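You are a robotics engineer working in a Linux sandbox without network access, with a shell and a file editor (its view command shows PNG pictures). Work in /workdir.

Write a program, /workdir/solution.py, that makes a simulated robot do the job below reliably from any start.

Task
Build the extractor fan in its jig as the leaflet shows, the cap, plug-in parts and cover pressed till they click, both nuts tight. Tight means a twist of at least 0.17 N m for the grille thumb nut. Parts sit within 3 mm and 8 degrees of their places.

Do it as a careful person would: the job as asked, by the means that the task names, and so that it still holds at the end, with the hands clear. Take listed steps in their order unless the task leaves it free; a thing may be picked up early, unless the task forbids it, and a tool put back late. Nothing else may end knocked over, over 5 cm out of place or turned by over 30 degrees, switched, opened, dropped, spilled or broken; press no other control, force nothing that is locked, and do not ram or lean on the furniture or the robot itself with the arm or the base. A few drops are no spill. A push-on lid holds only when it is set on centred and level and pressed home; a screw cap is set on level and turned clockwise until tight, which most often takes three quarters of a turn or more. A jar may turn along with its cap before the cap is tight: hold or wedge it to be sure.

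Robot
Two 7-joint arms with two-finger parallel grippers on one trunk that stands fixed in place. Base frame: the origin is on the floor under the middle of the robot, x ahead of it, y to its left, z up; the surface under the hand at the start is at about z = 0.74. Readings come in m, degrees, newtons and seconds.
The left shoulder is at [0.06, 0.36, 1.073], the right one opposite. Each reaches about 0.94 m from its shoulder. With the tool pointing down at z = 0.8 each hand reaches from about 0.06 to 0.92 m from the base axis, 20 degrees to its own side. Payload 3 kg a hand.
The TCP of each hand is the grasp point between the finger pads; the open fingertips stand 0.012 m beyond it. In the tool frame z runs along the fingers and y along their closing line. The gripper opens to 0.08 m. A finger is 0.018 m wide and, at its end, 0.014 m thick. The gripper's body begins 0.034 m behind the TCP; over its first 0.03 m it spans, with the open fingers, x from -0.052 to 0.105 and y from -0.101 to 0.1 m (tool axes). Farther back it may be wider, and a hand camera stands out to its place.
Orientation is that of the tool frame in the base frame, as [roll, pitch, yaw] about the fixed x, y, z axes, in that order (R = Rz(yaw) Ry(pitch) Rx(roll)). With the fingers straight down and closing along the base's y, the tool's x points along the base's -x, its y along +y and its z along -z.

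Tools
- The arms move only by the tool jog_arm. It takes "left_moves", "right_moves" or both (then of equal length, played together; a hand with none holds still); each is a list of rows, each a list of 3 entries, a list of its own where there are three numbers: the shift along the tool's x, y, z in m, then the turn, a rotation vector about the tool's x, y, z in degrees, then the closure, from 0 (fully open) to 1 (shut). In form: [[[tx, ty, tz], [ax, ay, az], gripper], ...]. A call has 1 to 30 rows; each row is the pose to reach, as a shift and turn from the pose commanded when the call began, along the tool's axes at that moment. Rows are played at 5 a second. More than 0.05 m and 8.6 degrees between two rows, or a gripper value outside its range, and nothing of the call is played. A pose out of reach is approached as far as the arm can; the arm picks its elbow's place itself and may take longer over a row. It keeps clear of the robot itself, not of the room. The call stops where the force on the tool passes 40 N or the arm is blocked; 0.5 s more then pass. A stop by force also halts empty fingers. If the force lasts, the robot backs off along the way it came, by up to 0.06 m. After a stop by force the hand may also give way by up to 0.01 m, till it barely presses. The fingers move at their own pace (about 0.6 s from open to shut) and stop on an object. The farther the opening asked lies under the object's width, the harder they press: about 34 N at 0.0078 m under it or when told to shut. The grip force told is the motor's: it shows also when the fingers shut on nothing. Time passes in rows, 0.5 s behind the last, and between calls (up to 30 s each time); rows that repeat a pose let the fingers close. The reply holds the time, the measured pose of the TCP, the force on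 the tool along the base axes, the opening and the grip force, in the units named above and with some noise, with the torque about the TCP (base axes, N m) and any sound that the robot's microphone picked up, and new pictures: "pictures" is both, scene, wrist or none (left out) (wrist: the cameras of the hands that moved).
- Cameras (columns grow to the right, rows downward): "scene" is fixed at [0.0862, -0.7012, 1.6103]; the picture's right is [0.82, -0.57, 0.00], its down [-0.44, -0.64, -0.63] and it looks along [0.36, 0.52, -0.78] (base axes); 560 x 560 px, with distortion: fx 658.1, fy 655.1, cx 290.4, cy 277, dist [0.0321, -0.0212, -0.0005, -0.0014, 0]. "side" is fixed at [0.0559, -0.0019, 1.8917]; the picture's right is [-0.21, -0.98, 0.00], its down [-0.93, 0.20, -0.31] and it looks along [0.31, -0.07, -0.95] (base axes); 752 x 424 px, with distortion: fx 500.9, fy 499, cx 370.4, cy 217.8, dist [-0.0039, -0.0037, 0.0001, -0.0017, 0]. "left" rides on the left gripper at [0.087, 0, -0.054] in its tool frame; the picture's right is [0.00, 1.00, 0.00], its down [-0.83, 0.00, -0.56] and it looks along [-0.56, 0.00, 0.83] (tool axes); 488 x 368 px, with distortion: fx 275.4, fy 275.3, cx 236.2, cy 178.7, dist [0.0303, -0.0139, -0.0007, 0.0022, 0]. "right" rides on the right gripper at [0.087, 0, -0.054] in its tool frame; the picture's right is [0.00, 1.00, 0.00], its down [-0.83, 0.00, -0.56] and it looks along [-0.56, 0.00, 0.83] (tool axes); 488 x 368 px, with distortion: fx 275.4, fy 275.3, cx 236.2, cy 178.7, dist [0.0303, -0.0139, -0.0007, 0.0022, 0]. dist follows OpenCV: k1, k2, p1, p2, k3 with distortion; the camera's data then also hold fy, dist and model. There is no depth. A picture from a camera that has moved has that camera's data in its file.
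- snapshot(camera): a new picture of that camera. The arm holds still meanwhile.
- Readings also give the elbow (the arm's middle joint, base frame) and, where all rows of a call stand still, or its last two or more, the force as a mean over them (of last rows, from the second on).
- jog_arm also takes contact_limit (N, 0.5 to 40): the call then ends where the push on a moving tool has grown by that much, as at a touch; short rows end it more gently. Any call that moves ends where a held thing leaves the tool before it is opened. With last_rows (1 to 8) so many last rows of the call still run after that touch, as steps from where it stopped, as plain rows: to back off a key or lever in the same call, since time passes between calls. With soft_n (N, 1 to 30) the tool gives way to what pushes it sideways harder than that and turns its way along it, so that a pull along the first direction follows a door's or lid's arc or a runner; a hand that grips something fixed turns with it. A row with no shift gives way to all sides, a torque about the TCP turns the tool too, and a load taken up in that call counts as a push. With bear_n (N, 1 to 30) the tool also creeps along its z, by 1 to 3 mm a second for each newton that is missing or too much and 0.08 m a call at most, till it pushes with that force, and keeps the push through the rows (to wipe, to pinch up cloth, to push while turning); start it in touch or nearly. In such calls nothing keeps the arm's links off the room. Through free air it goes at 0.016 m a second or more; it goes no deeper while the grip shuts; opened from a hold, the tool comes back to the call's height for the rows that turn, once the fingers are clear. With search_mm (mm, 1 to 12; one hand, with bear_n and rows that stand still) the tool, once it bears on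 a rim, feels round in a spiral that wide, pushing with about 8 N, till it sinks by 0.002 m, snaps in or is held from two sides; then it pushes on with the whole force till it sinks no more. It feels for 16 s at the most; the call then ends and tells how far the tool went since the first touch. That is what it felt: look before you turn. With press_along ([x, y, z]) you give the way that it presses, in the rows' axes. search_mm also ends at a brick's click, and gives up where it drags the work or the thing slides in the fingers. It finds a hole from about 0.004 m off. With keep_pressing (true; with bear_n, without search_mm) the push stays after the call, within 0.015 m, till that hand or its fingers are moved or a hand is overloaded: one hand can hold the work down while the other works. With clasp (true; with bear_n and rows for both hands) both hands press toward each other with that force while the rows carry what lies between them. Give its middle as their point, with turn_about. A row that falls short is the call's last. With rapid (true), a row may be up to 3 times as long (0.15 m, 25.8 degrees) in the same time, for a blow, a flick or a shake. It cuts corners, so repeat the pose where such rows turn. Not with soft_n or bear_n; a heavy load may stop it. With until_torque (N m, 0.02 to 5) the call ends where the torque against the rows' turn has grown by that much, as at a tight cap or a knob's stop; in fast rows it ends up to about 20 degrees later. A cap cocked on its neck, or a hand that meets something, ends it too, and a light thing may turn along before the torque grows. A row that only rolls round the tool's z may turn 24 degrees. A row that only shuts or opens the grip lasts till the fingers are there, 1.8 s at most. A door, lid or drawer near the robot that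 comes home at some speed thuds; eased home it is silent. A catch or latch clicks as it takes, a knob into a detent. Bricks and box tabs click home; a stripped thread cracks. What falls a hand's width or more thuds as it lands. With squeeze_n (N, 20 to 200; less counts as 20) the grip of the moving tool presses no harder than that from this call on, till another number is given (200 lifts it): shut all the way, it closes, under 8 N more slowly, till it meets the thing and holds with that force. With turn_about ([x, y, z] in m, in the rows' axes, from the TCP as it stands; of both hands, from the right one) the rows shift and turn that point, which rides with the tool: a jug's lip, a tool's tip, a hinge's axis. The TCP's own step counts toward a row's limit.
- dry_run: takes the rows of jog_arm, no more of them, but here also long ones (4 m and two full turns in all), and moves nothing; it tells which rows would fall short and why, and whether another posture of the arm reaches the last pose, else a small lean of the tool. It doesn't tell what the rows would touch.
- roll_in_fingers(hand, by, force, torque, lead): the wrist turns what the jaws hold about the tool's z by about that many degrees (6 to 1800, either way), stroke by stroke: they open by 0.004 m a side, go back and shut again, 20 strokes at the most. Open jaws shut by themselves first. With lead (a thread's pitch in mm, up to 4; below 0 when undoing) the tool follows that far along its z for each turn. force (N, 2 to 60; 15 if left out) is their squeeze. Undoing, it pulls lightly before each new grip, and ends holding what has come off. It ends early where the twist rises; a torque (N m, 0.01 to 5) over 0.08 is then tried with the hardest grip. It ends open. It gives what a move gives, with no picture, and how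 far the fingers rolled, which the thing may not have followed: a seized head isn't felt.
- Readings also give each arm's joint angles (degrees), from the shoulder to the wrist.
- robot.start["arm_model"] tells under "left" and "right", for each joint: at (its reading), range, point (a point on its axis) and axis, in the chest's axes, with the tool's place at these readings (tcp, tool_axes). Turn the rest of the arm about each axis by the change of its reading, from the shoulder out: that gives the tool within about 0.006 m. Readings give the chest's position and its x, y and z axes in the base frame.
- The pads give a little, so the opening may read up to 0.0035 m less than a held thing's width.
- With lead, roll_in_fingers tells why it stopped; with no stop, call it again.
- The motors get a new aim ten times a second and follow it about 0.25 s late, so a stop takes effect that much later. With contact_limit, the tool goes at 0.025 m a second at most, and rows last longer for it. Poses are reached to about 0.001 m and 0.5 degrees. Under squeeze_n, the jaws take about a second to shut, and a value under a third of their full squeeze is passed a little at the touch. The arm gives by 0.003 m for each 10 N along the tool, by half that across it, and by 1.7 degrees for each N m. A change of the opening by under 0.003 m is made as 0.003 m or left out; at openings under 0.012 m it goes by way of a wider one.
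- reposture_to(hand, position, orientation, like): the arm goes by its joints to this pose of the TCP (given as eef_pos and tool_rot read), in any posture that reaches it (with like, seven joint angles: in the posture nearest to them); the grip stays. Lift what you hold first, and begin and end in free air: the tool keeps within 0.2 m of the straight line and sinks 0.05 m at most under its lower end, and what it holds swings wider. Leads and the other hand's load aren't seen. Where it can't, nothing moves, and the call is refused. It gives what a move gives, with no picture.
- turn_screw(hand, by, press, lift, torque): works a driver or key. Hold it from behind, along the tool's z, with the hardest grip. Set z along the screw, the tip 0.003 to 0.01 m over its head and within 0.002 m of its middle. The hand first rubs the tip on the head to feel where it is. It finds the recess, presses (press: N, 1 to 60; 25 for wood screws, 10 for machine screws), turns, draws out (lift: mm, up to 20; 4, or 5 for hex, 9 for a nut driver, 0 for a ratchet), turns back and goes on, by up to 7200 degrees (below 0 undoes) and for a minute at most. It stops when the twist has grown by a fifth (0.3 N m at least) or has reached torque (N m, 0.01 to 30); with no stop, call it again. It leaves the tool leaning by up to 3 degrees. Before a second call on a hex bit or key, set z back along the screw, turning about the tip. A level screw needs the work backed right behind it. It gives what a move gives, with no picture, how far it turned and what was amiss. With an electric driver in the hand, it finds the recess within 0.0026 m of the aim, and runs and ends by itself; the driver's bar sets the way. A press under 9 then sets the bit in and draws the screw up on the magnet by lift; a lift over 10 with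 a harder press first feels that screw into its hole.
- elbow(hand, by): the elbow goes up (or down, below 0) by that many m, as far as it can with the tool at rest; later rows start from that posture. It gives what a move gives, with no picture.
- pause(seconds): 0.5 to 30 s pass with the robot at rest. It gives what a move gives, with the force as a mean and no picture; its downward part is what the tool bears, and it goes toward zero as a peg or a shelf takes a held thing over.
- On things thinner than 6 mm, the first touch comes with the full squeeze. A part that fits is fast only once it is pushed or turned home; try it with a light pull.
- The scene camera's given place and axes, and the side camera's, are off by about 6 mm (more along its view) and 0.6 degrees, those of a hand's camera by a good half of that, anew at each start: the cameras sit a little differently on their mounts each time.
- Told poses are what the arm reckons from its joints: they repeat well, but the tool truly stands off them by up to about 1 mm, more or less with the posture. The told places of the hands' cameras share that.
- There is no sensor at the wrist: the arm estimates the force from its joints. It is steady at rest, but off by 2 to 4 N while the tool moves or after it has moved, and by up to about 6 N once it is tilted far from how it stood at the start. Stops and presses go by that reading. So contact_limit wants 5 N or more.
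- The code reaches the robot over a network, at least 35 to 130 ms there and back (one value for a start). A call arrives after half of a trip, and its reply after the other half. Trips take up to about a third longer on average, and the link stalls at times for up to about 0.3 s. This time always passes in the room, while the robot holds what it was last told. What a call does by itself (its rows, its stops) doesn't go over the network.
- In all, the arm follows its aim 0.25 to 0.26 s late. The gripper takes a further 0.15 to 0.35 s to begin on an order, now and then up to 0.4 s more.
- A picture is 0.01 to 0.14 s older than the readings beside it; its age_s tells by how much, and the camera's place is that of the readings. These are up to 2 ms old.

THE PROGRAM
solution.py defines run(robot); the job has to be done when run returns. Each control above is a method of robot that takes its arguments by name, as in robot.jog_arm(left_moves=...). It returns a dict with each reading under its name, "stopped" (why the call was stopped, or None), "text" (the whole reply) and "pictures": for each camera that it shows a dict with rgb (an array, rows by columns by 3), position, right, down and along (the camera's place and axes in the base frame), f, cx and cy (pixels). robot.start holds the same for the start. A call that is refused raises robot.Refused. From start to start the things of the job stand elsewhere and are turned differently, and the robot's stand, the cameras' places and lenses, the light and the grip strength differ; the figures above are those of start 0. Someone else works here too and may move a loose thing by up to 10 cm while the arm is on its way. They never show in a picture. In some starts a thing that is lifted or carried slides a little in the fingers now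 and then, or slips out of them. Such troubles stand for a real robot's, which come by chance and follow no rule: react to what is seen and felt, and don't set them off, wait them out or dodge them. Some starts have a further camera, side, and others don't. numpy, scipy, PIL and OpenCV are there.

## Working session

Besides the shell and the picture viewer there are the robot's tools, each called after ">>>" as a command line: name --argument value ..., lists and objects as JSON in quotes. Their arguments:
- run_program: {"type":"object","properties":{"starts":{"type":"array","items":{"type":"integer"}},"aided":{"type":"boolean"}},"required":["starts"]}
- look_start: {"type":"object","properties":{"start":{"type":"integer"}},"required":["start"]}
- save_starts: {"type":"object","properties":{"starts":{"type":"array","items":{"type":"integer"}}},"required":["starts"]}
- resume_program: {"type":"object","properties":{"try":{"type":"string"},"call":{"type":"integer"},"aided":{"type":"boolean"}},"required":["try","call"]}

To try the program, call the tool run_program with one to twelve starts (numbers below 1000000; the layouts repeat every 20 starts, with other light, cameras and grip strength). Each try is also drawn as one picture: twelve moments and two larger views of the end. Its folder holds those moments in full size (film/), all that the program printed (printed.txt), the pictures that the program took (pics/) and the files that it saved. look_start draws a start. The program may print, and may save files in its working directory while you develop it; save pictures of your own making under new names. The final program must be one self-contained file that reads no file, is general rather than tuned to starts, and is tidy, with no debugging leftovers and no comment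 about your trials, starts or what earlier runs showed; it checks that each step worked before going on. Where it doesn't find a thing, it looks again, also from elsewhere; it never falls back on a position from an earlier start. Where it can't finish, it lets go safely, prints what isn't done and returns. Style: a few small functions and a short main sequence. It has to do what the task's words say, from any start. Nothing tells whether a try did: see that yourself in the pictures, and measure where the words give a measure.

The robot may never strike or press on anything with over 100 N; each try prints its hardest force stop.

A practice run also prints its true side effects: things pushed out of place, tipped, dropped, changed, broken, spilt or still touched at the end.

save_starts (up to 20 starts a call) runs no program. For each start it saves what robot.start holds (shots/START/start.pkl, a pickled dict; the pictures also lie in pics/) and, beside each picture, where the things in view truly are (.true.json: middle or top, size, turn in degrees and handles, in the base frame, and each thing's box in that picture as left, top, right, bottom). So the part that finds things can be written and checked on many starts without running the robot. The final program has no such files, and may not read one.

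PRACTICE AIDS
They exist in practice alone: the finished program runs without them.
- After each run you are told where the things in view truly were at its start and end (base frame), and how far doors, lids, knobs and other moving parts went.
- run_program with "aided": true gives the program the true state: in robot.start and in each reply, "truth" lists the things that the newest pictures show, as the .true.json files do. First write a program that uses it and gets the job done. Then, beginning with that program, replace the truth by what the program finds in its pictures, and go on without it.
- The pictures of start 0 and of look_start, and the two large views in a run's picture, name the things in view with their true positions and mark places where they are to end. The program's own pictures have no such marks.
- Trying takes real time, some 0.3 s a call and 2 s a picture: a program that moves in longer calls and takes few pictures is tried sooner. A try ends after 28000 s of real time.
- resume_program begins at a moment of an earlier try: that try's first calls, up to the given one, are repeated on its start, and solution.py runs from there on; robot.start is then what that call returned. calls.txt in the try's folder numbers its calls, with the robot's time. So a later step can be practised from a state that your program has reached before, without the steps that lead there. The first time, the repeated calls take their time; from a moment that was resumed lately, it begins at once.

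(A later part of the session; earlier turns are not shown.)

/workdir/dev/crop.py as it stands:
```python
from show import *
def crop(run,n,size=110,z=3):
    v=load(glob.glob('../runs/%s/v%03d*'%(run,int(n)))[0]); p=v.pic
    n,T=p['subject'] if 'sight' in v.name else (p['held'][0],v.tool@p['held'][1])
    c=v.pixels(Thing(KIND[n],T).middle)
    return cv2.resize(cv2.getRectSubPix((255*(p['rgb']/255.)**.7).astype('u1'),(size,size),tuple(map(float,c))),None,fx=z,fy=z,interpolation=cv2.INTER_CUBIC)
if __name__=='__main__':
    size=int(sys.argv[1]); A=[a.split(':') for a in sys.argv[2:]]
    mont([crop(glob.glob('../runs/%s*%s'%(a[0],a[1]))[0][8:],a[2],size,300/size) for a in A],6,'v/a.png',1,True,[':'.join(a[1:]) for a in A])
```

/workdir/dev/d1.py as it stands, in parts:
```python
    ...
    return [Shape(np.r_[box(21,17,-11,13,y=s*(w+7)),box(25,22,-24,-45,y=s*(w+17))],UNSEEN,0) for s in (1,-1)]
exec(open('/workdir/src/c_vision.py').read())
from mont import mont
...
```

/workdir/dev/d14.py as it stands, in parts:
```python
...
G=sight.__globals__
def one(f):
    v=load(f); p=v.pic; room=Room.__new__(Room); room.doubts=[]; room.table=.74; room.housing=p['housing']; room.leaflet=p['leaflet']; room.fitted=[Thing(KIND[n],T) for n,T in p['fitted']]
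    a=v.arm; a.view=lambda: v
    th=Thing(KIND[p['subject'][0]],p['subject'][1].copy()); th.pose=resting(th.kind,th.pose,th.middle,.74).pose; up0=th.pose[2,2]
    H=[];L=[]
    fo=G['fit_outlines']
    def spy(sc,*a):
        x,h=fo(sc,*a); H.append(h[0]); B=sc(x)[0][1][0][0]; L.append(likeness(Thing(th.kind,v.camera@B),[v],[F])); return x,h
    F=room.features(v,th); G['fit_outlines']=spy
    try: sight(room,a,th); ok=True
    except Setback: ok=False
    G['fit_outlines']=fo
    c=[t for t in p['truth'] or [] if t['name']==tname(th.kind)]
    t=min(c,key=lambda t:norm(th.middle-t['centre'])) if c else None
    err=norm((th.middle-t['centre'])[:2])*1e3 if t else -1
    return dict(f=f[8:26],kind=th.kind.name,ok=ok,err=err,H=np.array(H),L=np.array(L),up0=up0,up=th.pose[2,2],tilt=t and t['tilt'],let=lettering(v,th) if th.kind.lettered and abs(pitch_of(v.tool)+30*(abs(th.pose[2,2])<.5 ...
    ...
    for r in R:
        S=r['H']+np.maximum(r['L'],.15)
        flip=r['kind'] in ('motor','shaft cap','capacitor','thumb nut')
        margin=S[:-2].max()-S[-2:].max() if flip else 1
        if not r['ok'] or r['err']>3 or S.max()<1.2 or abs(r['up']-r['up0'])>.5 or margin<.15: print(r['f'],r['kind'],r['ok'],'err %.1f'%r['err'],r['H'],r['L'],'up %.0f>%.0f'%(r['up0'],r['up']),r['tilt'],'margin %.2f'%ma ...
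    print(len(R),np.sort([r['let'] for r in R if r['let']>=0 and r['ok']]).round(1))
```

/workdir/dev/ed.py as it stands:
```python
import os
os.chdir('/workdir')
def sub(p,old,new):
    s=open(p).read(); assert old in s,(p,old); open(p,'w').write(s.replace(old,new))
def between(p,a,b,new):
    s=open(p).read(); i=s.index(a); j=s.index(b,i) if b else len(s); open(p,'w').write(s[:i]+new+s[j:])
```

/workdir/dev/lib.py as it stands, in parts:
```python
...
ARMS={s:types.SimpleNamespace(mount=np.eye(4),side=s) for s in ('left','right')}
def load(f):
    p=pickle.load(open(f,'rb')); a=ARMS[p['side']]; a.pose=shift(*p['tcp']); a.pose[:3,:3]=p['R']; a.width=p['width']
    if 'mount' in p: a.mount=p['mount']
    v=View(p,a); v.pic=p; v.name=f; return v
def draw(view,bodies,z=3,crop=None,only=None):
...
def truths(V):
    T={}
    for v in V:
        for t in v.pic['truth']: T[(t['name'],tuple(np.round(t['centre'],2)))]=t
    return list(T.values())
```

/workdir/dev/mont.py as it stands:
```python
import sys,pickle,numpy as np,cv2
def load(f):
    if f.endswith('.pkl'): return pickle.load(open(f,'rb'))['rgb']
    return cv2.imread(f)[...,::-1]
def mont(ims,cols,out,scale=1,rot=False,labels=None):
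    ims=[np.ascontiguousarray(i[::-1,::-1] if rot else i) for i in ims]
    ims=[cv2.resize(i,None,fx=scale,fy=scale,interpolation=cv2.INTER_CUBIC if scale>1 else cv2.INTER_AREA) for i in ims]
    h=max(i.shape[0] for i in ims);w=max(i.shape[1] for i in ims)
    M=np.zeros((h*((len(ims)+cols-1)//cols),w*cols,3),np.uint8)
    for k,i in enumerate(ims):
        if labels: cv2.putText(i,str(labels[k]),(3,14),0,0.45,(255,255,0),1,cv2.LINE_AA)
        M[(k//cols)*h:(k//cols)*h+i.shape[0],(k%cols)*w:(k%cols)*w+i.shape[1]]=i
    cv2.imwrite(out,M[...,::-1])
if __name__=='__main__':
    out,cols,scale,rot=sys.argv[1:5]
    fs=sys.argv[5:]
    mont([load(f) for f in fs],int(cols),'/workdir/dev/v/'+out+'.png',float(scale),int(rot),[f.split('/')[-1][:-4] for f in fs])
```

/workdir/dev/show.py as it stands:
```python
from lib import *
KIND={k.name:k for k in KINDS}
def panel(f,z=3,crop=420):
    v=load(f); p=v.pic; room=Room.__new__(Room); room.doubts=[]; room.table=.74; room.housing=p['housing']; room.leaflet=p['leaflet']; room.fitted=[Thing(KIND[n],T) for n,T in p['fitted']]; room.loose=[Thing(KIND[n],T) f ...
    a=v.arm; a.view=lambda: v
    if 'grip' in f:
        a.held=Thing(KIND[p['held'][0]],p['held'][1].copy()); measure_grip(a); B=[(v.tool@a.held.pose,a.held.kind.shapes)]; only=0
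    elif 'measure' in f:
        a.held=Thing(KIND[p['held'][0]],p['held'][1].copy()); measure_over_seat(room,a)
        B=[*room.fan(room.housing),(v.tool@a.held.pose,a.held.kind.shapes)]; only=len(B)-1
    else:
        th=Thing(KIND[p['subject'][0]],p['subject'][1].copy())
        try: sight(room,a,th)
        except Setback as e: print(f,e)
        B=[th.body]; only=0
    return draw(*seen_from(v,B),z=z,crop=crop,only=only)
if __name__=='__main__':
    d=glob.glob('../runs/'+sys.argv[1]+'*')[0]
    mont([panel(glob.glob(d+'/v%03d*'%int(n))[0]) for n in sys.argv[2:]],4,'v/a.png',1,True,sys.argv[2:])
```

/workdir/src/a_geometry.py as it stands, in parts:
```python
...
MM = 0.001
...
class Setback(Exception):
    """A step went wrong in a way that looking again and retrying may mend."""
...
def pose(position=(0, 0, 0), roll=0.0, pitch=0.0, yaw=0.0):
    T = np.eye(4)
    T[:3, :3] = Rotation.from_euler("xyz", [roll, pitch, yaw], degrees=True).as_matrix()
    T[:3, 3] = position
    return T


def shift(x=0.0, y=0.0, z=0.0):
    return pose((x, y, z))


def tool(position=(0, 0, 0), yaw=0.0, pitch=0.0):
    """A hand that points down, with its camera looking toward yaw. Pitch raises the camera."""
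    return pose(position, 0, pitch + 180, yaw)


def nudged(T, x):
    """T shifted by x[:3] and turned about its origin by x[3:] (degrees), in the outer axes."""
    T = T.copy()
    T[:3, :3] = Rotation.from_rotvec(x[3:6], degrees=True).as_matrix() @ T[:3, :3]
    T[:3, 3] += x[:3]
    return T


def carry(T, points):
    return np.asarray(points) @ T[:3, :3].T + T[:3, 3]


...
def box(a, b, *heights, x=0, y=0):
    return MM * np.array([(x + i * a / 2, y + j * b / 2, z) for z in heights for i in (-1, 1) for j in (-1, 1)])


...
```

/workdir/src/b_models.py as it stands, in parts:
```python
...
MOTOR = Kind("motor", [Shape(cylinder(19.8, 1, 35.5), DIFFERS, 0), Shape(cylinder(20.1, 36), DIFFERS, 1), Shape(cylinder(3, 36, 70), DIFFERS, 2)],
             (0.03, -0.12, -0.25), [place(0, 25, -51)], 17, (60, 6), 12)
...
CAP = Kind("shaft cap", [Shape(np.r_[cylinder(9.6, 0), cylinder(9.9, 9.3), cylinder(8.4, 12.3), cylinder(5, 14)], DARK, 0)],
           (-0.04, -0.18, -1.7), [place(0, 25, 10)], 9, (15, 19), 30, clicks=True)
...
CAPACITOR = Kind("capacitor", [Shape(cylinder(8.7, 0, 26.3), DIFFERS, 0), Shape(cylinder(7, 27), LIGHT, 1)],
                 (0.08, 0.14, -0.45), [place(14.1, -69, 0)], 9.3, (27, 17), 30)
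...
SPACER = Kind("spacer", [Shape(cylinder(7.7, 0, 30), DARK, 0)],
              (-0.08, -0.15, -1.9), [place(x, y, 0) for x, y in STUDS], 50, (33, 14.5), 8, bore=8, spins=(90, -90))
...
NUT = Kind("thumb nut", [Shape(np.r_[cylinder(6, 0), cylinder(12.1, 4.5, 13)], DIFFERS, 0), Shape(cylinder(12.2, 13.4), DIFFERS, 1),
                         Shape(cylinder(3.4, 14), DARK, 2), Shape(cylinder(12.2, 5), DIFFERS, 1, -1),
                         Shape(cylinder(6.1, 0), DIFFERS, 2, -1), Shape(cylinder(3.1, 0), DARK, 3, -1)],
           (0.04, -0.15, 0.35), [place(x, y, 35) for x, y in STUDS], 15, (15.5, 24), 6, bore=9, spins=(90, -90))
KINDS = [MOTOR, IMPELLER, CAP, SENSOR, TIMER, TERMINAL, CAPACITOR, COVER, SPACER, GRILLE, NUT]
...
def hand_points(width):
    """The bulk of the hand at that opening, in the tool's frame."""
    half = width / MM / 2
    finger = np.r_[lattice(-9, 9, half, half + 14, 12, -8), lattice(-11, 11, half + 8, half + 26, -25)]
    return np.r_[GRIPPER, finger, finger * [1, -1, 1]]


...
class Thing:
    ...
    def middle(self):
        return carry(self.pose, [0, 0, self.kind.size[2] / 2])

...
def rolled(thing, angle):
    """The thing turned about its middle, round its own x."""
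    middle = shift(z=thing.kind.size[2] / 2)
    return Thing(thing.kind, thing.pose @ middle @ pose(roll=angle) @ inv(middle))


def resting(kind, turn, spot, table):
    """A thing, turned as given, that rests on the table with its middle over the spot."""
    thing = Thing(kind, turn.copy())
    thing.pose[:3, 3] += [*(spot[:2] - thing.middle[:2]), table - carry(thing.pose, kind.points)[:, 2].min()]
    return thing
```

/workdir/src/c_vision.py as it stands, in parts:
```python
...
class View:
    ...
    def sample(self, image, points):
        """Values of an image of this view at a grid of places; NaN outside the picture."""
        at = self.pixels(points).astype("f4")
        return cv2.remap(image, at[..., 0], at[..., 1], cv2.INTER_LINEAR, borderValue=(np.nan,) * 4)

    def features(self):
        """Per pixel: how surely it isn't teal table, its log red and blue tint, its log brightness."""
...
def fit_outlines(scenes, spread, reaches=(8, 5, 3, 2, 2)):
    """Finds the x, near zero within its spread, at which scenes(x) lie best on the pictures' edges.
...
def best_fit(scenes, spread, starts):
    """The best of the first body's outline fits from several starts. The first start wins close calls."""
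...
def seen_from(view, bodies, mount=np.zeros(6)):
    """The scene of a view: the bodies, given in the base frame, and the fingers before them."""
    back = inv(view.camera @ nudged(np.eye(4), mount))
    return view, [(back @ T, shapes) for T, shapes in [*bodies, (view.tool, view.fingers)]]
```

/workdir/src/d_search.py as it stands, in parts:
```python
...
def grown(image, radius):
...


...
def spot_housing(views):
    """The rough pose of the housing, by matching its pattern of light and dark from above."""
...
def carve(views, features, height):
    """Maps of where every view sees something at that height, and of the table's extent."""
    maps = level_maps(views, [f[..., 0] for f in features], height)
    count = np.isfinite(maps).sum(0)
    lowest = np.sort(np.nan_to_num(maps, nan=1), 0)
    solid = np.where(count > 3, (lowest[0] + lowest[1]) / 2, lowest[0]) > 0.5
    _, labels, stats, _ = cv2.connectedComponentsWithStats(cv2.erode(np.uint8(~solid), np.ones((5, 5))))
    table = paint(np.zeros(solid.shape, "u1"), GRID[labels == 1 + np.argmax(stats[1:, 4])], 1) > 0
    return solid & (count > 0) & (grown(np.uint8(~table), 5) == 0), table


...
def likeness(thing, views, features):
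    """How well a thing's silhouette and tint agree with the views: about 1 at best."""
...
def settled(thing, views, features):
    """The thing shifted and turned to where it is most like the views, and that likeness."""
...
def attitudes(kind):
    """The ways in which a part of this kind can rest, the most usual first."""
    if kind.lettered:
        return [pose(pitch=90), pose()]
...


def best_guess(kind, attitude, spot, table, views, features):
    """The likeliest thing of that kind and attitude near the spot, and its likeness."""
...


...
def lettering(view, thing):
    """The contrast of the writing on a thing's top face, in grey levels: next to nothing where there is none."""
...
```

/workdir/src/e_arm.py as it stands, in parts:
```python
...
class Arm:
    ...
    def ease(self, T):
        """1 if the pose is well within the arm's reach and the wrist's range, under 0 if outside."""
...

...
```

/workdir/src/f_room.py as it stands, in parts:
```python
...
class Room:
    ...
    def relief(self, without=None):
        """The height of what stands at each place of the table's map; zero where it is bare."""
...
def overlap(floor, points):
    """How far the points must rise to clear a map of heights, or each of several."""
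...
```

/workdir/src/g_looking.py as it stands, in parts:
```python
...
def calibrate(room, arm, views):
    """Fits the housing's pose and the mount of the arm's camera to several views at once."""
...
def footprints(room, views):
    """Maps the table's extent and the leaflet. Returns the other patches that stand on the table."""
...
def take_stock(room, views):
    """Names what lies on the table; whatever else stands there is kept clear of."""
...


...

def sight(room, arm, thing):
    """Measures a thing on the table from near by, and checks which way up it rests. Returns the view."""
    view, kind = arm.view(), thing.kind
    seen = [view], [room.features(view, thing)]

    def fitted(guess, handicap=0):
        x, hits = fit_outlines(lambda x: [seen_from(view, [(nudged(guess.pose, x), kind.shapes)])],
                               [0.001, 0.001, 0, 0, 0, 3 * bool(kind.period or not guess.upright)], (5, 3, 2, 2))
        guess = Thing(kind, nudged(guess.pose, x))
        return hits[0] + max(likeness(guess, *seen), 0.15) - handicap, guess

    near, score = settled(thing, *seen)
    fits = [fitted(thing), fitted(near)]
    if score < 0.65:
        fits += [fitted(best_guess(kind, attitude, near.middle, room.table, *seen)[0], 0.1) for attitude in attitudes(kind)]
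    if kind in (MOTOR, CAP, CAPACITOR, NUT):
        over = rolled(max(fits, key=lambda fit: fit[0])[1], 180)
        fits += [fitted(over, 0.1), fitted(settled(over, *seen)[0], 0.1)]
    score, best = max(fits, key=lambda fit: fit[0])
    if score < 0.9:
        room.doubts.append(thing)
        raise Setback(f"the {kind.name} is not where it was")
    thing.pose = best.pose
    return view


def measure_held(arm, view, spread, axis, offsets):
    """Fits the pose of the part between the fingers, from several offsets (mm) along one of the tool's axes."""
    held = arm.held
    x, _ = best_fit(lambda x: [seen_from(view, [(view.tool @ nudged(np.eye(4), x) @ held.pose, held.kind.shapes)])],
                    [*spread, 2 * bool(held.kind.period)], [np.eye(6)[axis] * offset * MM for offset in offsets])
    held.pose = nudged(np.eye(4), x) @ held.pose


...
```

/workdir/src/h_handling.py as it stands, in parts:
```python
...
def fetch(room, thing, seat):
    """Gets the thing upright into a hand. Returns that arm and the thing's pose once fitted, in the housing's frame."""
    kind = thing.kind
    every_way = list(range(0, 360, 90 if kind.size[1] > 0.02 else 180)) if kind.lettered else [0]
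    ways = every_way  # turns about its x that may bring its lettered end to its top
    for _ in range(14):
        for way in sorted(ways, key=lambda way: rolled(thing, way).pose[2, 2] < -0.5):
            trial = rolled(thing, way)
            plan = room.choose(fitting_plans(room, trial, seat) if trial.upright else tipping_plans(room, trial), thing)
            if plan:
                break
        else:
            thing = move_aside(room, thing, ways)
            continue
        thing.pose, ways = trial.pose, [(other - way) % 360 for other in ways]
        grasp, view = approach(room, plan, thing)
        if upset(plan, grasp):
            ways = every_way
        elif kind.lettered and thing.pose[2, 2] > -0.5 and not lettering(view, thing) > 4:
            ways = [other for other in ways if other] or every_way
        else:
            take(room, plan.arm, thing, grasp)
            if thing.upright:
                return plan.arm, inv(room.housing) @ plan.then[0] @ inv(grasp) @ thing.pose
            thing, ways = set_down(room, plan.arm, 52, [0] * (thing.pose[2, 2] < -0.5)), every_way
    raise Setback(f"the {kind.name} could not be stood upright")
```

View /workdir/shots/16/pics/000_scene.png

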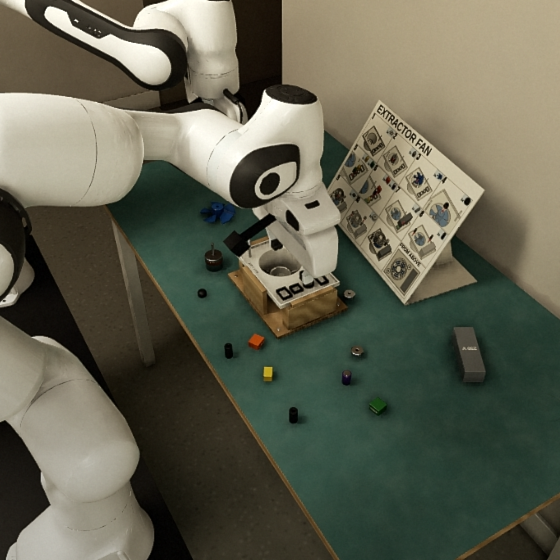

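```bash
cd /workdir/dev; cat > d15.py <<'EOF'
from lib import *
cv2.setNumThreads(1)
start=pickle.load(open('../shots/0/start.pkl','rb'))
def build(d):
    for a in ARMS.values(): a.mount=np.eye(4)
    V=[load(f) for f in sorted(glob.glob(d+'/S_*.pkl'))]; T=truths(V)
    room=Room(types.SimpleNamespace(start=start)); room.housing=spot_housing(V)
    for a in ARMS.values(): calibrate(room,a,[v for v in V if v.arm is a])
    for a in ARMS.values(): calibrate(room,a,[load(f) for f in sorted(glob.glob(d+f'/C_{a.side}*.pkl'))])
    take_stock(room,V)
    Arm.reaches=lambda s,g:True; Room.make_way=lambda s,a:None; Room.park=lambda s,a:None
    return room,V,T
if __name__=='__main__':
    room,V,T=build(glob.glob('../runs/01[67]_start'+sys.argv[1])[0])
    for t in T: print(t['name'],t['centre'])
    for t in room.loose: print(t.kind.name,t.middle)
    print(room.housing,room.leaflet)
    solid,ext=carve(V,[v.features() for v in V],room.table+.009)
    r=room.relief(); im=np.dstack([np.clip((r-.73)*2000,0,255),solid*200,ext*90]).astype('u1')
    mont([cv2.resize(im[150:750,50:600],None,fx=1.5,fy=1.5)],1,'v/a.png',1,True,['a'])
    for p in footprints(room,V): print(len(p),p.mean(0),np.isfinite([v.sample(v.features()[...,0],np.r_[p.mean(0),.75][None,None])[0,0] for v in V]).astype(int))
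EOF
OMP_NUM_THREADS=1 python d15.py 16
```

```text
fan motor [0.496, 0.162, 0.775]
fan impeller [0.594, 0.343, 0.753]
capacitor [0.567, -0.28, 0.753]
grille spacer [0.432, -0.306, 0.755]
grille spacer [0.401, -0.103, 0.755]
fan grille [0.746, 0.379, 0.749]
shaft cap [0.43, 0.088, 0.747]
timer module [0.582, -0.364, 0.748]
damp sensor [0.443, -0.191, 0.748]
terminal block [0.464, -0.103, 0.747]
wiring cover [0.811, -0.353, 0.756]
grille thumb nut [0.707, -0.084, 0.747]
grille thumb nut [0.627, -0.231, 0.747]
fan housing [0.595, 0.0, 0.807]
extractor fan leaflet [0.916, 0.032, 0.873]
grille [0.75 0.38 0.75]
wiring cover [ 0.81 -0.35  0.76]
impeller [0.59 0.34 0.75]
motor [0.5  0.16 0.78]
terminal block [ 0.46 -0.1   0.75]
timer module [ 0.58 -0.36  0.75]
thumb nut [ 0.71 -0.08  0.75]
damp sensor [ 0.44 -0.19  0.75]
thumb nut [ 0.63 -0.23  0.75]
shaft cap [0.43 0.09 0.75]
capacitor [ 0.57 -0.28  0.75]
spacer [ 0.43 -0.31  0.76]
spacer [0.95 0.24 0.76]
[[ 1.   -0.01  0.    0.59]
 [ 0.01  1.    0.    0.  ]
 [ 0.    0.    1.    0.81]
 [ 0.    0.    0.    1.  ]] [[ 0.99  0.1   0.    0.82]
 [-0.1   0.99  0.    0.04]
 [ 0.    0.    1.    0.74]
 [ 0.    0.    0.    1.  ]]
2360 [0.74 0.38] [0 1 1 1 1 0 0 0 0 0]
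1485 [ 0.81 -0.35] [0 0 0 0 0 1 1 1 1 1]
999 [0.6  0.34] [0 1 1 1 1 0 0 0 0 0]
328 [0.5  0.17] [1 1 1 0 1 1 0 0 0 0]
172 [ 0.46 -0.1 ] [1 0 0 0 0 1 1 1 0 1]
158 [ 0.58 -0.36] [0 0 0 0 0 1 1 1 1 1]
122 [ 0.7  -0.08] [0 0 0 0 1 1 0 1 1 1]
93 [ 0.44 -0.19] [1 0 0 0 0 1 1 1 1 1]
70 [ 0.63 -0.23] [1 0 0 0 1 1 1 1 1 1]
36 [0.43 0.09] [1 1 1 0 1 1 0 0 0 1]
29 [ 0.57 -0.28] [0 0 0 0 1 1 1 1 1 1]
18 [ 0.43 -0.31] [0 0 0 0 1 1 1 1 1 0]
18 [ 0.4 -0.1] [1 0 0 0 0 1 1 1 0 1]
12 [0.93 0.25] [0 0 1 0 0 0 0 0 0 0]
9 [0.94 0.25] [0 0 1 0 0 0 0 0 0 0]
```

View /workdir/dev/v/a.png

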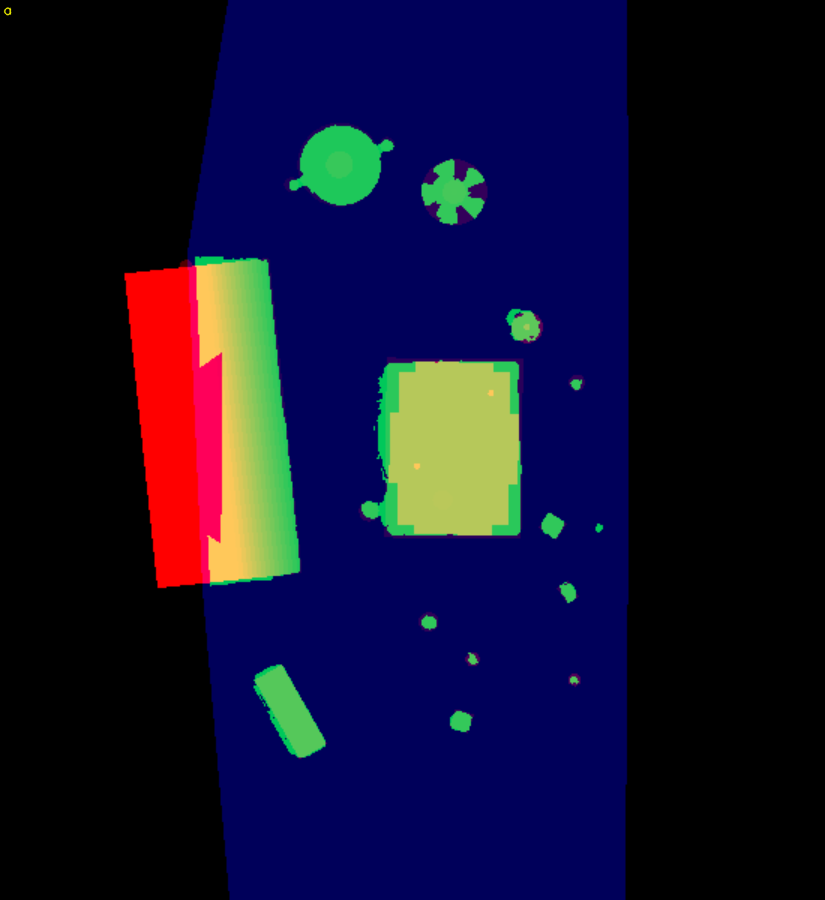

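```bash
cd /workdir/dev; python - <<'EOF'
from ed import *
sub('src/c_vision.py' if False else 'src/d_search.py',"return solid & (count > 0) &","return solid & (count > 1) &")
EOF
cat > d16.py <<'EOF'
from d15 import *
room,V,T=build(glob.glob('../runs/01[67]_start'+sys.argv[1])[0])
print([(t.kind.name,t.middle) for t in room.loose if t.kind is SPACER])
th=min([t for t in room.loose if t.kind is NUT],key=lambda t:-t.middle[0])
for built in (0,1):
    if built:
        room.fitted=[Thing(k,s) for k in KINDS for s in k.seats][:-2]; room.loose=[t for t in room.loose if t.kind is NUT]
    relief=room.relief(th); res=[]
    M=[0,2,4,6]
    floors=np.array([np.maximum(grown(relief,m/2)+m*MM,.7405) for m in M])
    for yaw,pitch,rise,aside in product(range(0,360,5),range(-30,50,5),(0,3,5),(0,-4,4)):
        T=tool(th.middle,yaw,pitch)@shift(x=aside*MM,z=-.005); T[2,3]+=.7435+rise*MM-carry(T,box(18,0,12))[:,2].min()
        o=overlap(floors,carry(T,hand_points(.034))); e=max(a.ease(T) for a in room.arms)
        if e>0 and (o<0).any(): res.append(((o<0).sum(),yaw,pitch,rise,aside,round(e,2)))
    res.sort(reverse=True); print(len(res),res[:25])
EOF
OMP_NUM_THREADS=1 python d16.py 16
```

```text
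[('spacer', array([ 0.43, -0.31,  0.76])), ('spacer', array([ 0.4 , -0.1 ,  0.76]))]
435 [(np.int64(4), 355, 25, 5, 0, np.float64(0.06)), (np.int64(4), 355, 25, 5, -4, np.float64(0.01)), (np.int64(4), 355, 25, 3, 0, np.float64(0.05)), (np.int64(4), 355, 25, 3, -4, np.float64(0.0)), (np.int64(4), 355, 25, 0, 0, np.float64(0.05)), (np.int64(4), 355, 20, 5, 0, np.float64(0.31)), (np.int64(4), 355, 20, 5, -4, np.float64(0.26)), (np.int64(4), 355, 20, 3, 0, np.float64(0.3)), (np.int64(4), 355, 20, 3, -4, np.float64(0.26)), (np.int64(4), 355, 20, 0, 0, np.float64(0.3)), (np.int64(4), 355, 20, 0, -4, np.float64(0.25)), (np.int64(4), 355, 15, 5, 0, np.float64(0.56)), (np.int64(4), 355, 15, 5, -4, np.float64(0.51)), (np.int64(4), 355, 15, 3, 0, np.float64(0.55)), (np.int64(4), 355, 15, 3, -4, np.float64(0.5)), (np.int64(4), 350, 25, 5, -4, np.float64(0.07)), (np.int64(4), 350, 25, 3, -4, np.float64(0.06)), (np.int64(4), 350, 25, 0, -4, np.float64(0.06)), (np.int64(4), 350, 20, 5, -4, np.float64(0.31)), (np.int64(4), 350, 20, 3, -4, np.float64(0.3)), (np.int64(4), 350, 20, 0, -4, np.float64(0.3)), (np.int64(4), 350, 15, 5, -4, np.float64(0.54)), (np.int64(4), 350, 15, 3, -4, np.float64(0.54)), (np.int64(4), 10, 20, 5, -4, np.float64(0.16)), (np.int64(4), 10, 20, 3, -4, np.float64(0.16))]
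203 [(np.int64(3), 335, 30, 5, -4, np.float64(0.08)), (np.int64(3), 335, 30, 3, -4, np.float64(0.08)), (np.int64(2), 340, 30, 5, 4, np.float64(0.06)), (np.int64(2), 340, 30, 5, 0, np.float64(0.03)), (np.int64(2), 340, 30, 3, 0, np.float64(0.02)), (np.int64(2), 335, 30, 5, 4, np.float64(0.16)), (np.int64(2), 335, 30, 5, 0, np.float64(0.12)), (np.int64(2), 330, 35, 5, 0, np.float64(0.03)), (np.int64(2), 330, 35, 3, 0, np.float64(0.02)), (np.int64(2), 330, 30, 5, 0, np.float64(0.22)), (np.int64(2), 330, 30, 5, -4, np.float64(0.18)), (np.int64(2), 330, 30, 3, -4, np.float64(0.18)), (np.int64(2), 325, 35, 5, -4, np.float64(0.12)), (np.int64(2), 325, 35, 3, -4, np.float64(0.12)), (np.int64(2), 325, 30, 5, -4, np.float64(0.29)), (np.int64(2), 320, 30, 5, -4, np.float64(0.41)), (np.int64(2), 320, 25, 5, -4, np.float64(0.56)), (np.int64(2), 190, -15, 5, 4, np.float64(0.43)), (np.int64(2), 190, -15, 3, 4, np.float64(0.43)), (np.int64(2), 185, -15, 5, 4, np.float64(0.45)), (np.int64(2), 185, -15, 5, 0, np.float64(0.51)), (np.int64(2), 185, -15, 5, -4, np.float64(0.56)), (np.int64(2), 185, -15, 3, 4, np.float64(0.45)), (np.int64(2), 185, -20, 5, -4, np.float64(0.29)), (np.int64(2), 180, -15, 5, 4, np.float64(0.48))]
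```

```bash
cd /workdir/dev; (time OMP_NUM_THREADS=1 python d14.py 023 024) 2>&1 | cut -c1-220; python - <<'EOF'
import pickle
R=pickle.load(open('v/sights.pkl','rb'))
for r in R:
    if 2<r['let']<12: print(r['f'],r['kind'],r['let'],r['err'],r['up'])
EOF
```

```text
023_start30/v029_s shaft cap True err 1.4 [1.   1.   0.93 0.98] [0.92 0.93 0.9  0.91] up 1>1 0 margin 0.04
024_start31/v033_s damp sensor False err 54.3 [0. 0. 0. 0.] [-1 -1 -1 -1] up 0>0 90 margin 1.00
024_start31/v045_s damp sensor False err 48.3 [0. 0. 0. 0.] [-1 -1 -1 -1] up 0>0 90 margin 1.00
024_start31/v056_s damp sensor False err 1.1 [0.13 0.13 0.13 0.14] [-0.84 -0.84 -0.83 -0.83] up 0>0 90 margin 1.00
024_start31/v068_s damp sensor False err 122.0 [0.   0.   0.   0.09] [-1.   -1.   -1.   -0.99] up 0>0 90 margin 1.00
024_start31/v112_s terminal block True err 4.8 [0.4  0.59 0.52 0.23] [0.36 0.47 0.46 0.43] up -0>-0 90 margin 1.00
024_start31/v132_s capacitor True err 1.3 [0.91 0.91 0.78 0.78] [0.84 0.84 0.84 0.84] up 1>1 0 margin 0.13
024_start31/v152_s spacer False err 85.5 [0. 0. 0. 0.] [-1.   -0.44 -0.44 -1.  ] up 1>1 90 margin 1.00
024_start32/v029_s shaft cap True err 2.1 [0.5  0.5  0.5  0.46 0.49 0.46] [0.49 0.5  0.5  0.52 0.55 0.54] up 1>1 0 margin -0.03
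024_start32/v030_s shaft cap False err 13.9 [0.   0.45 0.48 0.4  0.35 0.42] [-0.01  0.44  0.44  0.46  0.48  0.5 ] up 1>1 0 margin 0.00
024_start32/v031_s shaft cap True err 1.8 [0.98 1.   1.   1.  ] [0.83 0.82 0.81 0.82] up 1>1 0 margin 0.01
024_start32/v033_s shaft cap True err 2.2 [1.   1.   0.93 1.  ] [0.8  0.81 0.83 0.81] up 1>1 0 margin -0.00
024_start32/v044_s timer module False err 66.0 [0.02 0.07 0.07 0.11] [-1.   -1.   -0.43 -0.42] up -0>-0 90 margin 1.00
024_start32/v056_s timer module True err 2.2 [0.82 0.82 0.71 0.32] [0.33 0.33 0.34 0.43] up 0>0 90 margin 1.00
024_start32/v059_s timer module True err 1.5 [0.83 0.83] [0.24 0.24] up -0>-0 90 margin 1.00
024_start32/v070_s timer module True err 4.4 [0.44 0.74] [0.74 0.69] up 0>0 90 margin 1.00
024_start32/v082_s timer module True err 0.8 [0.43 0.51] [0.58 0.64] up -0>-0 90 margin 1.00
024_start32/v091_s terminal block True err 2.1 [0.44 0.44] [0.69 0.69] up -0>-0 90 margin 1.00
024_start32/v092_s terminal block True err 1.1 [0.57 0.59 0.52 0.37] [0.54 0.54 0.58 0.54] up -0>-0 90 margin 1.00
024_start32/v117_s thumb nut True err 2.2 [0.85 0.39 0.39 0.25 0.43 0.33] [ 0.1   0.39  0.39  0.46 -0.06  0.43] up 1>1 0 margin 0.25
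024_start33/v180_s damp sensor False err 94.5 [0. 0. 0. 0.] [-1 -1 -1 -1] up -0>-0 90 margin 1.00
024_start33/v236_s terminal block True err 1.8 [0.6  0.59] [0.5 0.5] up 0>0 90 margin 1.00
024_start33/v289_s terminal block True err 1.0 [0.72 0.72] [0.42 0.41] up 0>0 90 margin 1.00
024_start41/v050_s wiring cover True err 1.8 [0.45 0.43 0.44] [0.52 0.52 0.51] up 1>1 0 margin 1.00
024_start41/v051_s wiring cover True err 2.0 [0.57 0.57 0.58] [0.56 0.56 0.56] up 1>1 0 margin 1.00
024_start41/v061_s grille True err 2.5 [0.67 0.63 0.27] [0.49 0.49 0.51] up 1>1 0 margin 1.00
024_start41/v064_s thumb nut True err 1.3 [0.86 0.36 0.36 0.41 0.35 0.22] [-0.    0.52  0.51  0.54 -0.08 -0.02] up 1>1 0 margin 0.51
024_start41/v075_s thumb nut True err 14.9 [0.78 0.49 0.43 0.43 0.49 0.44] [0.12 0.49 0.5  0.53 0.36 0.48] up 1>1 0 margin 0.05
225 [ 0.3  0.3  0.3  0.3  0.3  0.3  0.3  0.3  0.3  0.3  0.4  0.4  0.4  0.4  0.4  0.4  0.4  0.4  0.4  0.4  0.5  0.5  0.5  0.5  0.6  0.6  0.7  0.7  0.7  0.7  0.7  0.7  0.7  0.8  0.8  0.9  0.9  1.   1.1  3.3  4.4  5.6  6.9
  9.8 10.1 10.3 10.5 10.6 11.8 12.7 13.4 13.4 13.5 13.5 13.6 14.3 14.5 15.2 15.9 15.9 15.9 16.  17.  17.  17.4 18.1 18.8 19.  19.9 20.3 21.  23.4 23.4 25.4 26.9]

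real	0m11.406s
user	0m20.812s
sys	0m0.739s
023_start30/v042_s damp sensor 10.308818 1.6091323093026586 -2.220446049250313e-16
024_start31/v087_s damp sensor 9.784403 2.5220548711374127 8.906501200520285e-09
024_start32/v039_s damp sensor 4.365575 1.60973036178382 2.3596949346316335e-11
024_start32/v059_s timer module 5.615051 1.455092927260544 -1.70507584034387e-11
024_start32/v071_s timer module 6.9430456 1.520236275639108 2.2204460492503128e-16
024_start32/v086_s timer module 11.786687 2.461387219345464 -1.7694333353163162e-09
024_start33/v191_s damp sensor 3.2834003 1.0413565503678601 2.2204460492503126e-16
024_start33/v204_s timer module 10.513156 1.088468233979892 0.999999862356626
024_start33/v215_s timer module 10.092303 1.040590878669481 0.9999998964507123
024_start41/v032_s damp sensor 10.598954 1.1857360606985476 -2.220446049250313e-16
```

```bash
cd /workdir/dev; OMP_NUM_THREADS=1 python crop.py 90 024:32:39 024:32:59 024:32:71 024:33:191 024:31:87 024:32:86 024:31:202 024:41:75 024:41:64 024:32:117 024:31:112 024:32:70
```

```text
(no output)
```

View /workdir/dev/v/a.png

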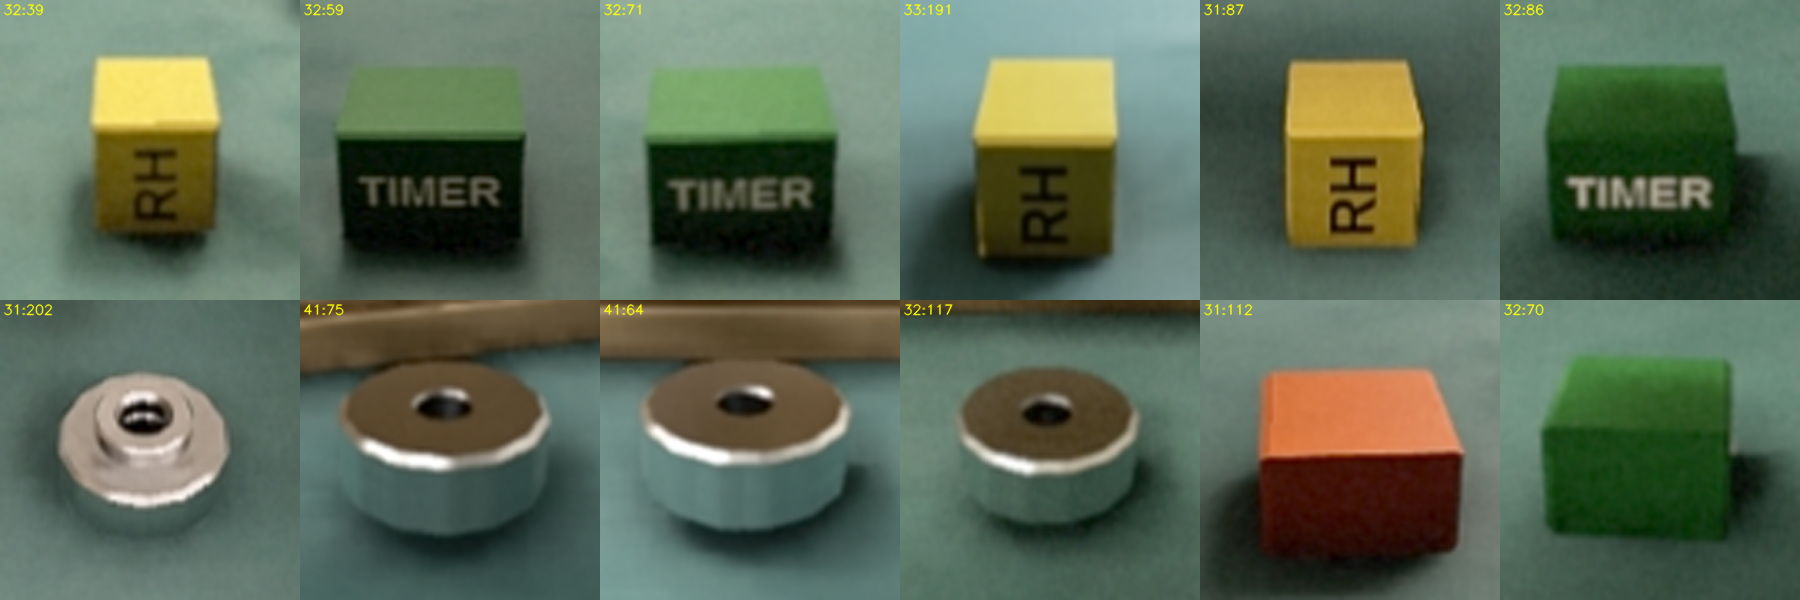

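```bash
cd /workdir/dev; cat > d17.py <<'EOF'
from show import *
A=[a.split(':') for a in sys.argv[1:]]
mont([panel(glob.glob('../runs/%s*%s/v%03d*'%(a[0],a[1],int(a[2])))[0],z=4,crop=400) for a in A],4,'v/a.png',1,True,[':'.join(a[1:]) for a in A])
EOF
OMP_NUM_THREADS=1 python d17.py 024:31:112 024:32:70 024:31:202 024:41:75 024:32:82 024:32:91 024:32:92 024:33:236
```

```text
../runs/024_start31/v112_sight.pkl the terminal block is not where it was
```

View /workdir/dev/v/a.png

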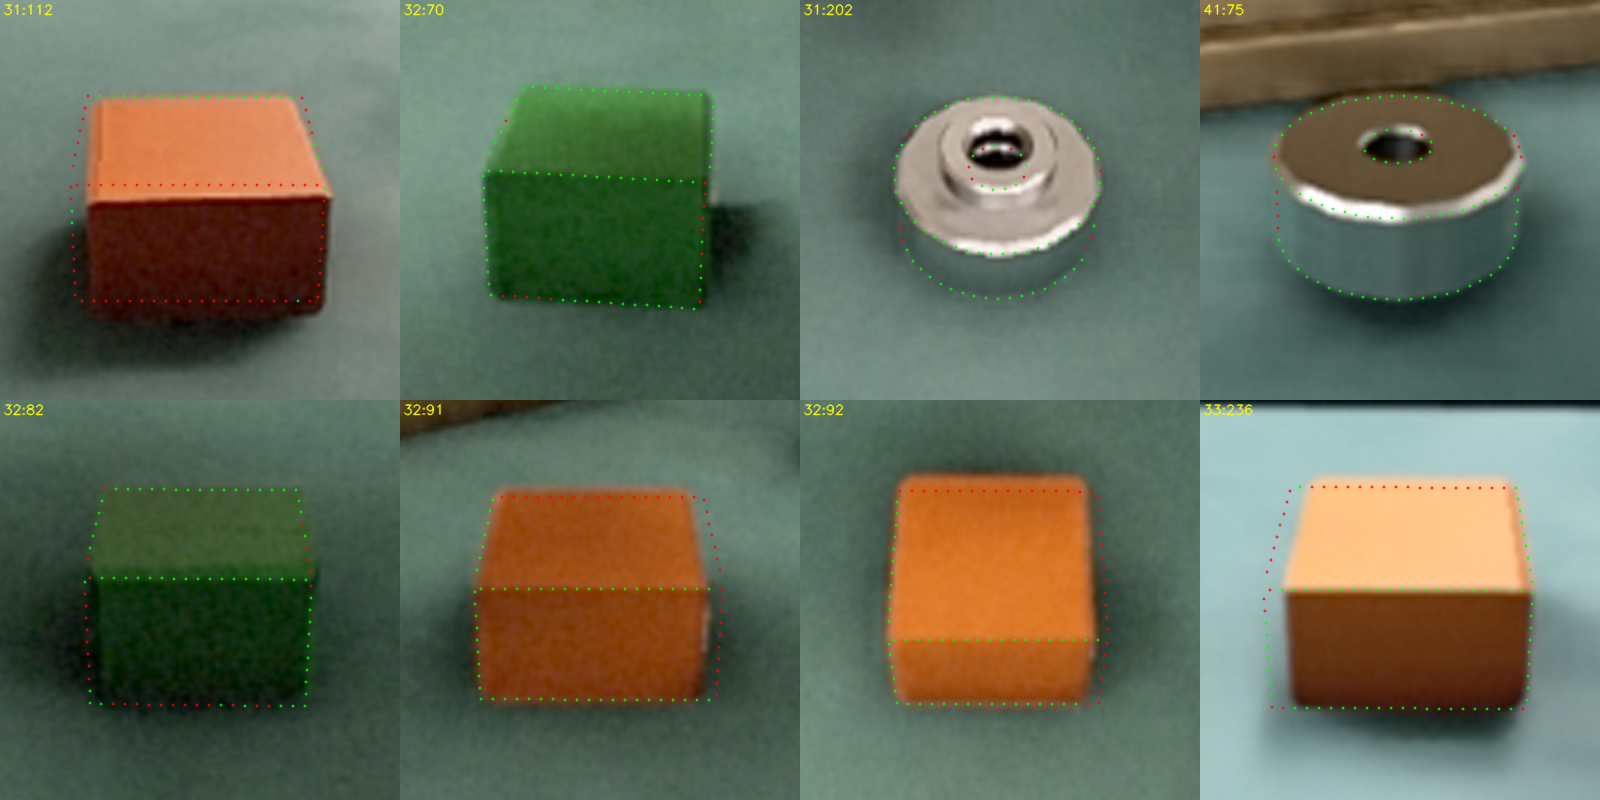

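```bash
cd /workdir/dev; python - <<'EOF'
from ed import *
between('src/g_looking.py','def sight(','def measure_held','''def sight(room, arm, thing):
    """Measures a thing on the table from near by, and checks which way up it rests. Returns the view."""
    view, kind = arm.view(), thing.kind
    seen = [view], [room.features(view, thing)]
    spread = [0.001, 0.001, 0, 0, 0, 3 * bool(kind.period or not thing.upright)]
    starts = 3 * MM * np.r_[np.zeros((1, 6)), np.eye(6)[:2], -np.eye(6)[:2]]

    def fitted(guess, handicap=0):
        x, hits = best_fit(lambda x: [seen_from(view, [(nudged(guess.pose, x), kind.shapes)])], spread, starts)
        guess = Thing(kind, nudged(guess.pose, x))
        return hits + max(likeness(guess, *seen), 0.15) / 2 - handicap, guess

    near, score = settled(thing, *seen)
    fits = [fitted(thing), fitted(near)]
    if score < 0.65:
        fits += [fitted(best_guess(kind, attitude, near.middle, room.table, *seen)[0], 0.1) for attitude in attitudes(kind)]
    if kind in (MOTOR, CAP, CAPACITOR, NUT):
        over = rolled(max(fits, key=lambda fit: fit[0])[1], 180)
        fits += [fitted(over, 0.1), fitted(settled(over, *seen)[0], 0.1)]
    score, best = max(fits, key=lambda fit: fit[0])
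    if score < 0.65:
        room.doubts.append(thing)
        raise Setback(f"the {kind.name} is not where it was")
    thing.pose = best.pose
    return view


''')
sub('src/h_handling.py','lettering(view, thing) > 4','lettering(view, thing) > 2')
s=open('dev/d14.py').read()
s=s.replace("fo=G['fit_outlines']","fo=G['best_fit']").replace("G['fit_outlines']=spy","G['best_fit']=spy").replace("G['fit_outlines']=fo","G['best_fit']=fo").replace("H.append(h[0])","H.append(h)").replace("np.maximum(r['L'],.15)","np.maximum(r['L'],.15)/2").replace("S.max()<1.2","S.max()<.85").replace("or margin<.15","or margin<.05 or '31/v202' in r['f']")
open('dev/d14.py','w').write(s)
EOF
cd /workdir/dev; (time OMP_NUM_THREADS=1 python d14.py 023 024) 2>&1 | cut -c1-220
```

```text
023_start30/v029_s shaft cap True err 1.4 [1.   1.   0.93 1.  ] [0.92 0.93 0.9  0.91] up 1>1 0 margin 0.01
024_start31/v033_s damp sensor False err 54.3 [0.  0.  0.1 0. ] [-1 -1 -1 -1] up 0>0 90 margin 1.00
024_start31/v045_s damp sensor False err 48.3 [0. 0. 0. 0.] [-1 -1 -1 -1] up 0>0 90 margin 1.00
024_start31/v056_s damp sensor False err 1.1 [0.13 0.13 0.1  0.13] [-0.84 -0.84 -0.83 -0.83] up 0>0 90 margin 1.00
024_start31/v068_s damp sensor False err 122.0 [0.   0.   0.   0.09] [-1. -1. -1. -1.] up 0>0 90 margin 1.00
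024_start31/v112_s terminal block True err 4.8 [0.53 0.54 0.55 0.24] [0.45 0.46 0.46 0.45] up -0>-0 90 margin 1.00
024_start31/v152_s spacer False err 85.5 [0. 0. 0. 0.] [-1.   -0.44 -0.44 -1.  ] up 1>1 90 margin 1.00
024_start31/v202_s thumb nut True err 2.9 [0.82 0.88 0.63 0.69] [0.73 0.73 0.32 0.71] up 1>1 180 margin 0.20
024_start32/v029_s shaft cap True err 2.1 [0.5  0.5  0.5  0.38 0.46 0.44] [0.5  0.5  0.5  0.51 0.55 0.54] up 1>1 0 margin 0.01
024_start32/v030_s shaft cap True err 1.8 [0.02 0.45 0.48 0.4  0.35 0.4 ] [-0.01  0.44  0.45  0.46  0.48  0.49] up 1>1 0 margin 0.06
024_start32/v031_s shaft cap True err 1.8 [0.98 1.   1.   1.  ] [0.83 0.83 0.81 0.82] up 1>1 0 margin 0.01
024_start32/v033_s shaft cap True err 2.2 [1.   1.   0.95 1.  ] [0.8  0.81 0.83 0.81] up 1>1 0 margin 0.00
024_start32/v044_s timer module False err 66.0 [0.02 0.29 0.07 0.26] [-1.   -0.42 -0.43 -0.42] up -0>-0 90 margin 1.00
024_start32/v070_s timer module True err 4.3 [0.74 0.74] [0.7 0.7] up 0>0 90 margin 1.00
024_start32/v082_s timer module True err 0.8 [0.44 0.51] [0.58 0.64] up -0>-0 90 margin 1.00
024_start32/v091_s terminal block True err 2.1 [0.44 0.41] [0.69 0.68] up -0>-0 90 margin 1.00
024_start33/v180_s damp sensor False err 94.5 [0. 0. 0. 0.] [-1 -1 -1 -1] up -0>-0 90 margin 1.00
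024_start41/v050_s wiring cover True err 1.8 [0.46 0.44 0.45] [0.52 0.52 0.52] up 1>1 0 margin 1.00
024_start41/v051_s wiring cover True err 2.0 [0.57 0.57 0.57] [0.56 0.56 0.56] up 1>1 0 margin 1.00
225 [ 0.3  0.3  0.3  0.3  0.3  0.3  0.3  0.3  0.3  0.3  0.4  0.4  0.4  0.4  0.4  0.4  0.4  0.4  0.4  0.5  0.5  0.5  0.5  0.6  0.6  0.6  0.7  0.7  0.7  0.7  0.7  0.7  0.7  0.8  0.8  0.9  0.9  1.   1.1  3.3  4.4  5.5  6.9
  9.8 10.1 10.3 10.5 10.6 11.8 12.7 13.4 13.5 13.5 13.5 13.6 14.4 14.5 15.2 15.8 15.9 15.9 16.  17.  17.  17.5 18.1 18.8 19.  19.9 20.8 21.  23.4 23.4 25.3 26.9]

real	0m18.036s
user	0m33.504s
sys	0m0.733s
```

```bash
cd /workdir/dev; cat > d18.py <<'EOF'
from show import *
ims=[]
for f in sorted(glob.glob('../runs/024_start31/v20[1-9]*'))[:6]:
    v=load(f); p=v.pic
    c=[t for t in p['truth'] if t['name']=='grille thumb nut']; print(f,[(t['centre'],t['tilt'],t['size']) for t in c])
    for t in c:
        if t['tilt']>170 and t['centre'][2]<.76:
            th=resting(NUT,pose(roll=180),np.array(t['centre']),.74)
            x,h=fit_outlines(lambda x:[seen_from(v,[(nudged(th.pose,x),NUT.shapes)])],[.001,.001,0,0,0,0],(5,3,2,2)); print(x*1e3,h)
            ims.append(draw(*seen_from(v,[(nudged(th.pose,x),NUT.shapes)]),z=6,crop=500,only=0))
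mont(ims,3,'v/a.png',1,True,[str(k) for k in range(len(ims))])
v=load('../runs/024_start32/v070_sight.pkl'); print([t for t in v.pic['truth'] if 'timer' in t['name']], v.pic['subject'])
EOF
OMP_NUM_THREADS=1 python d18.py | cut -c1-400
```

```text
../runs/024_start31/v201_look_over.pkl [([0.544, -0.024, 0.855], 0, [0.024, 0.024, 0.014]), ([0.567, -0.251, 0.747], 180, [0.024, 0.024, 0.014])]
[-0.53 -0.76  0.    0.    0.    0.  ] [np.float64(0.9523809523809523), np.float64(0.0)]
../runs/024_start31/v202_sight.pkl [([0.544, -0.024, 0.855], 0, [0.024, 0.024, 0.014]), ([0.567, -0.251, 0.747], 180, [0.024, 0.024, 0.014])]
[0.21 0.36 0.   0.   0.   0.  ] [np.float64(0.7170075651442982), np.float64(0.0)]
../runs/024_start31/v203_measure_grip.pkl [([0.544, -0.024, 0.855], 0, [0.024, 0.024, 0.014]), ([0.567, -0.251, 0.747], 180, [0.024, 0.024, 0.014])]
[1.47 0.36 0.   0.   0.   0.  ] [np.float64(0.7350093426193307), np.float64(0.0)]
../runs/024_start31/v204_measure_over_seat.pkl [([0.544, -0.024, 0.855], 0, [0.024, 0.024, 0.014]), ([0.446, 0.078, 0.882], 180, [0.024, 0.024, 0.014])]
../runs/024_start31/v205_measure_over_seat.pkl [([0.544, -0.024, 0.855], 0, [0.024, 0.024, 0.014]), ([0.445, 0.078, 0.883], 172, [0.024, 0.024, 0.014])]
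[{'name': 'timer module', 'centre': [0.407, 0.18, 0.748], 'size': [0.024, 0.016, 0.024], 'yaw': 90.0, 'tilt': 90, 'foot_top_z': [0.74, 0.756]}] ('timer module', array([[ 0.  ,  1.  ,  0.09,  0.41],
       [ 0.  ,  0.09, -1.  ,  0.19],
       [-1.  ,  0.  ,  0.  ,  0.75],
       [ 0.  ,  0.  ,  0.  ,  1.  ]]))
```

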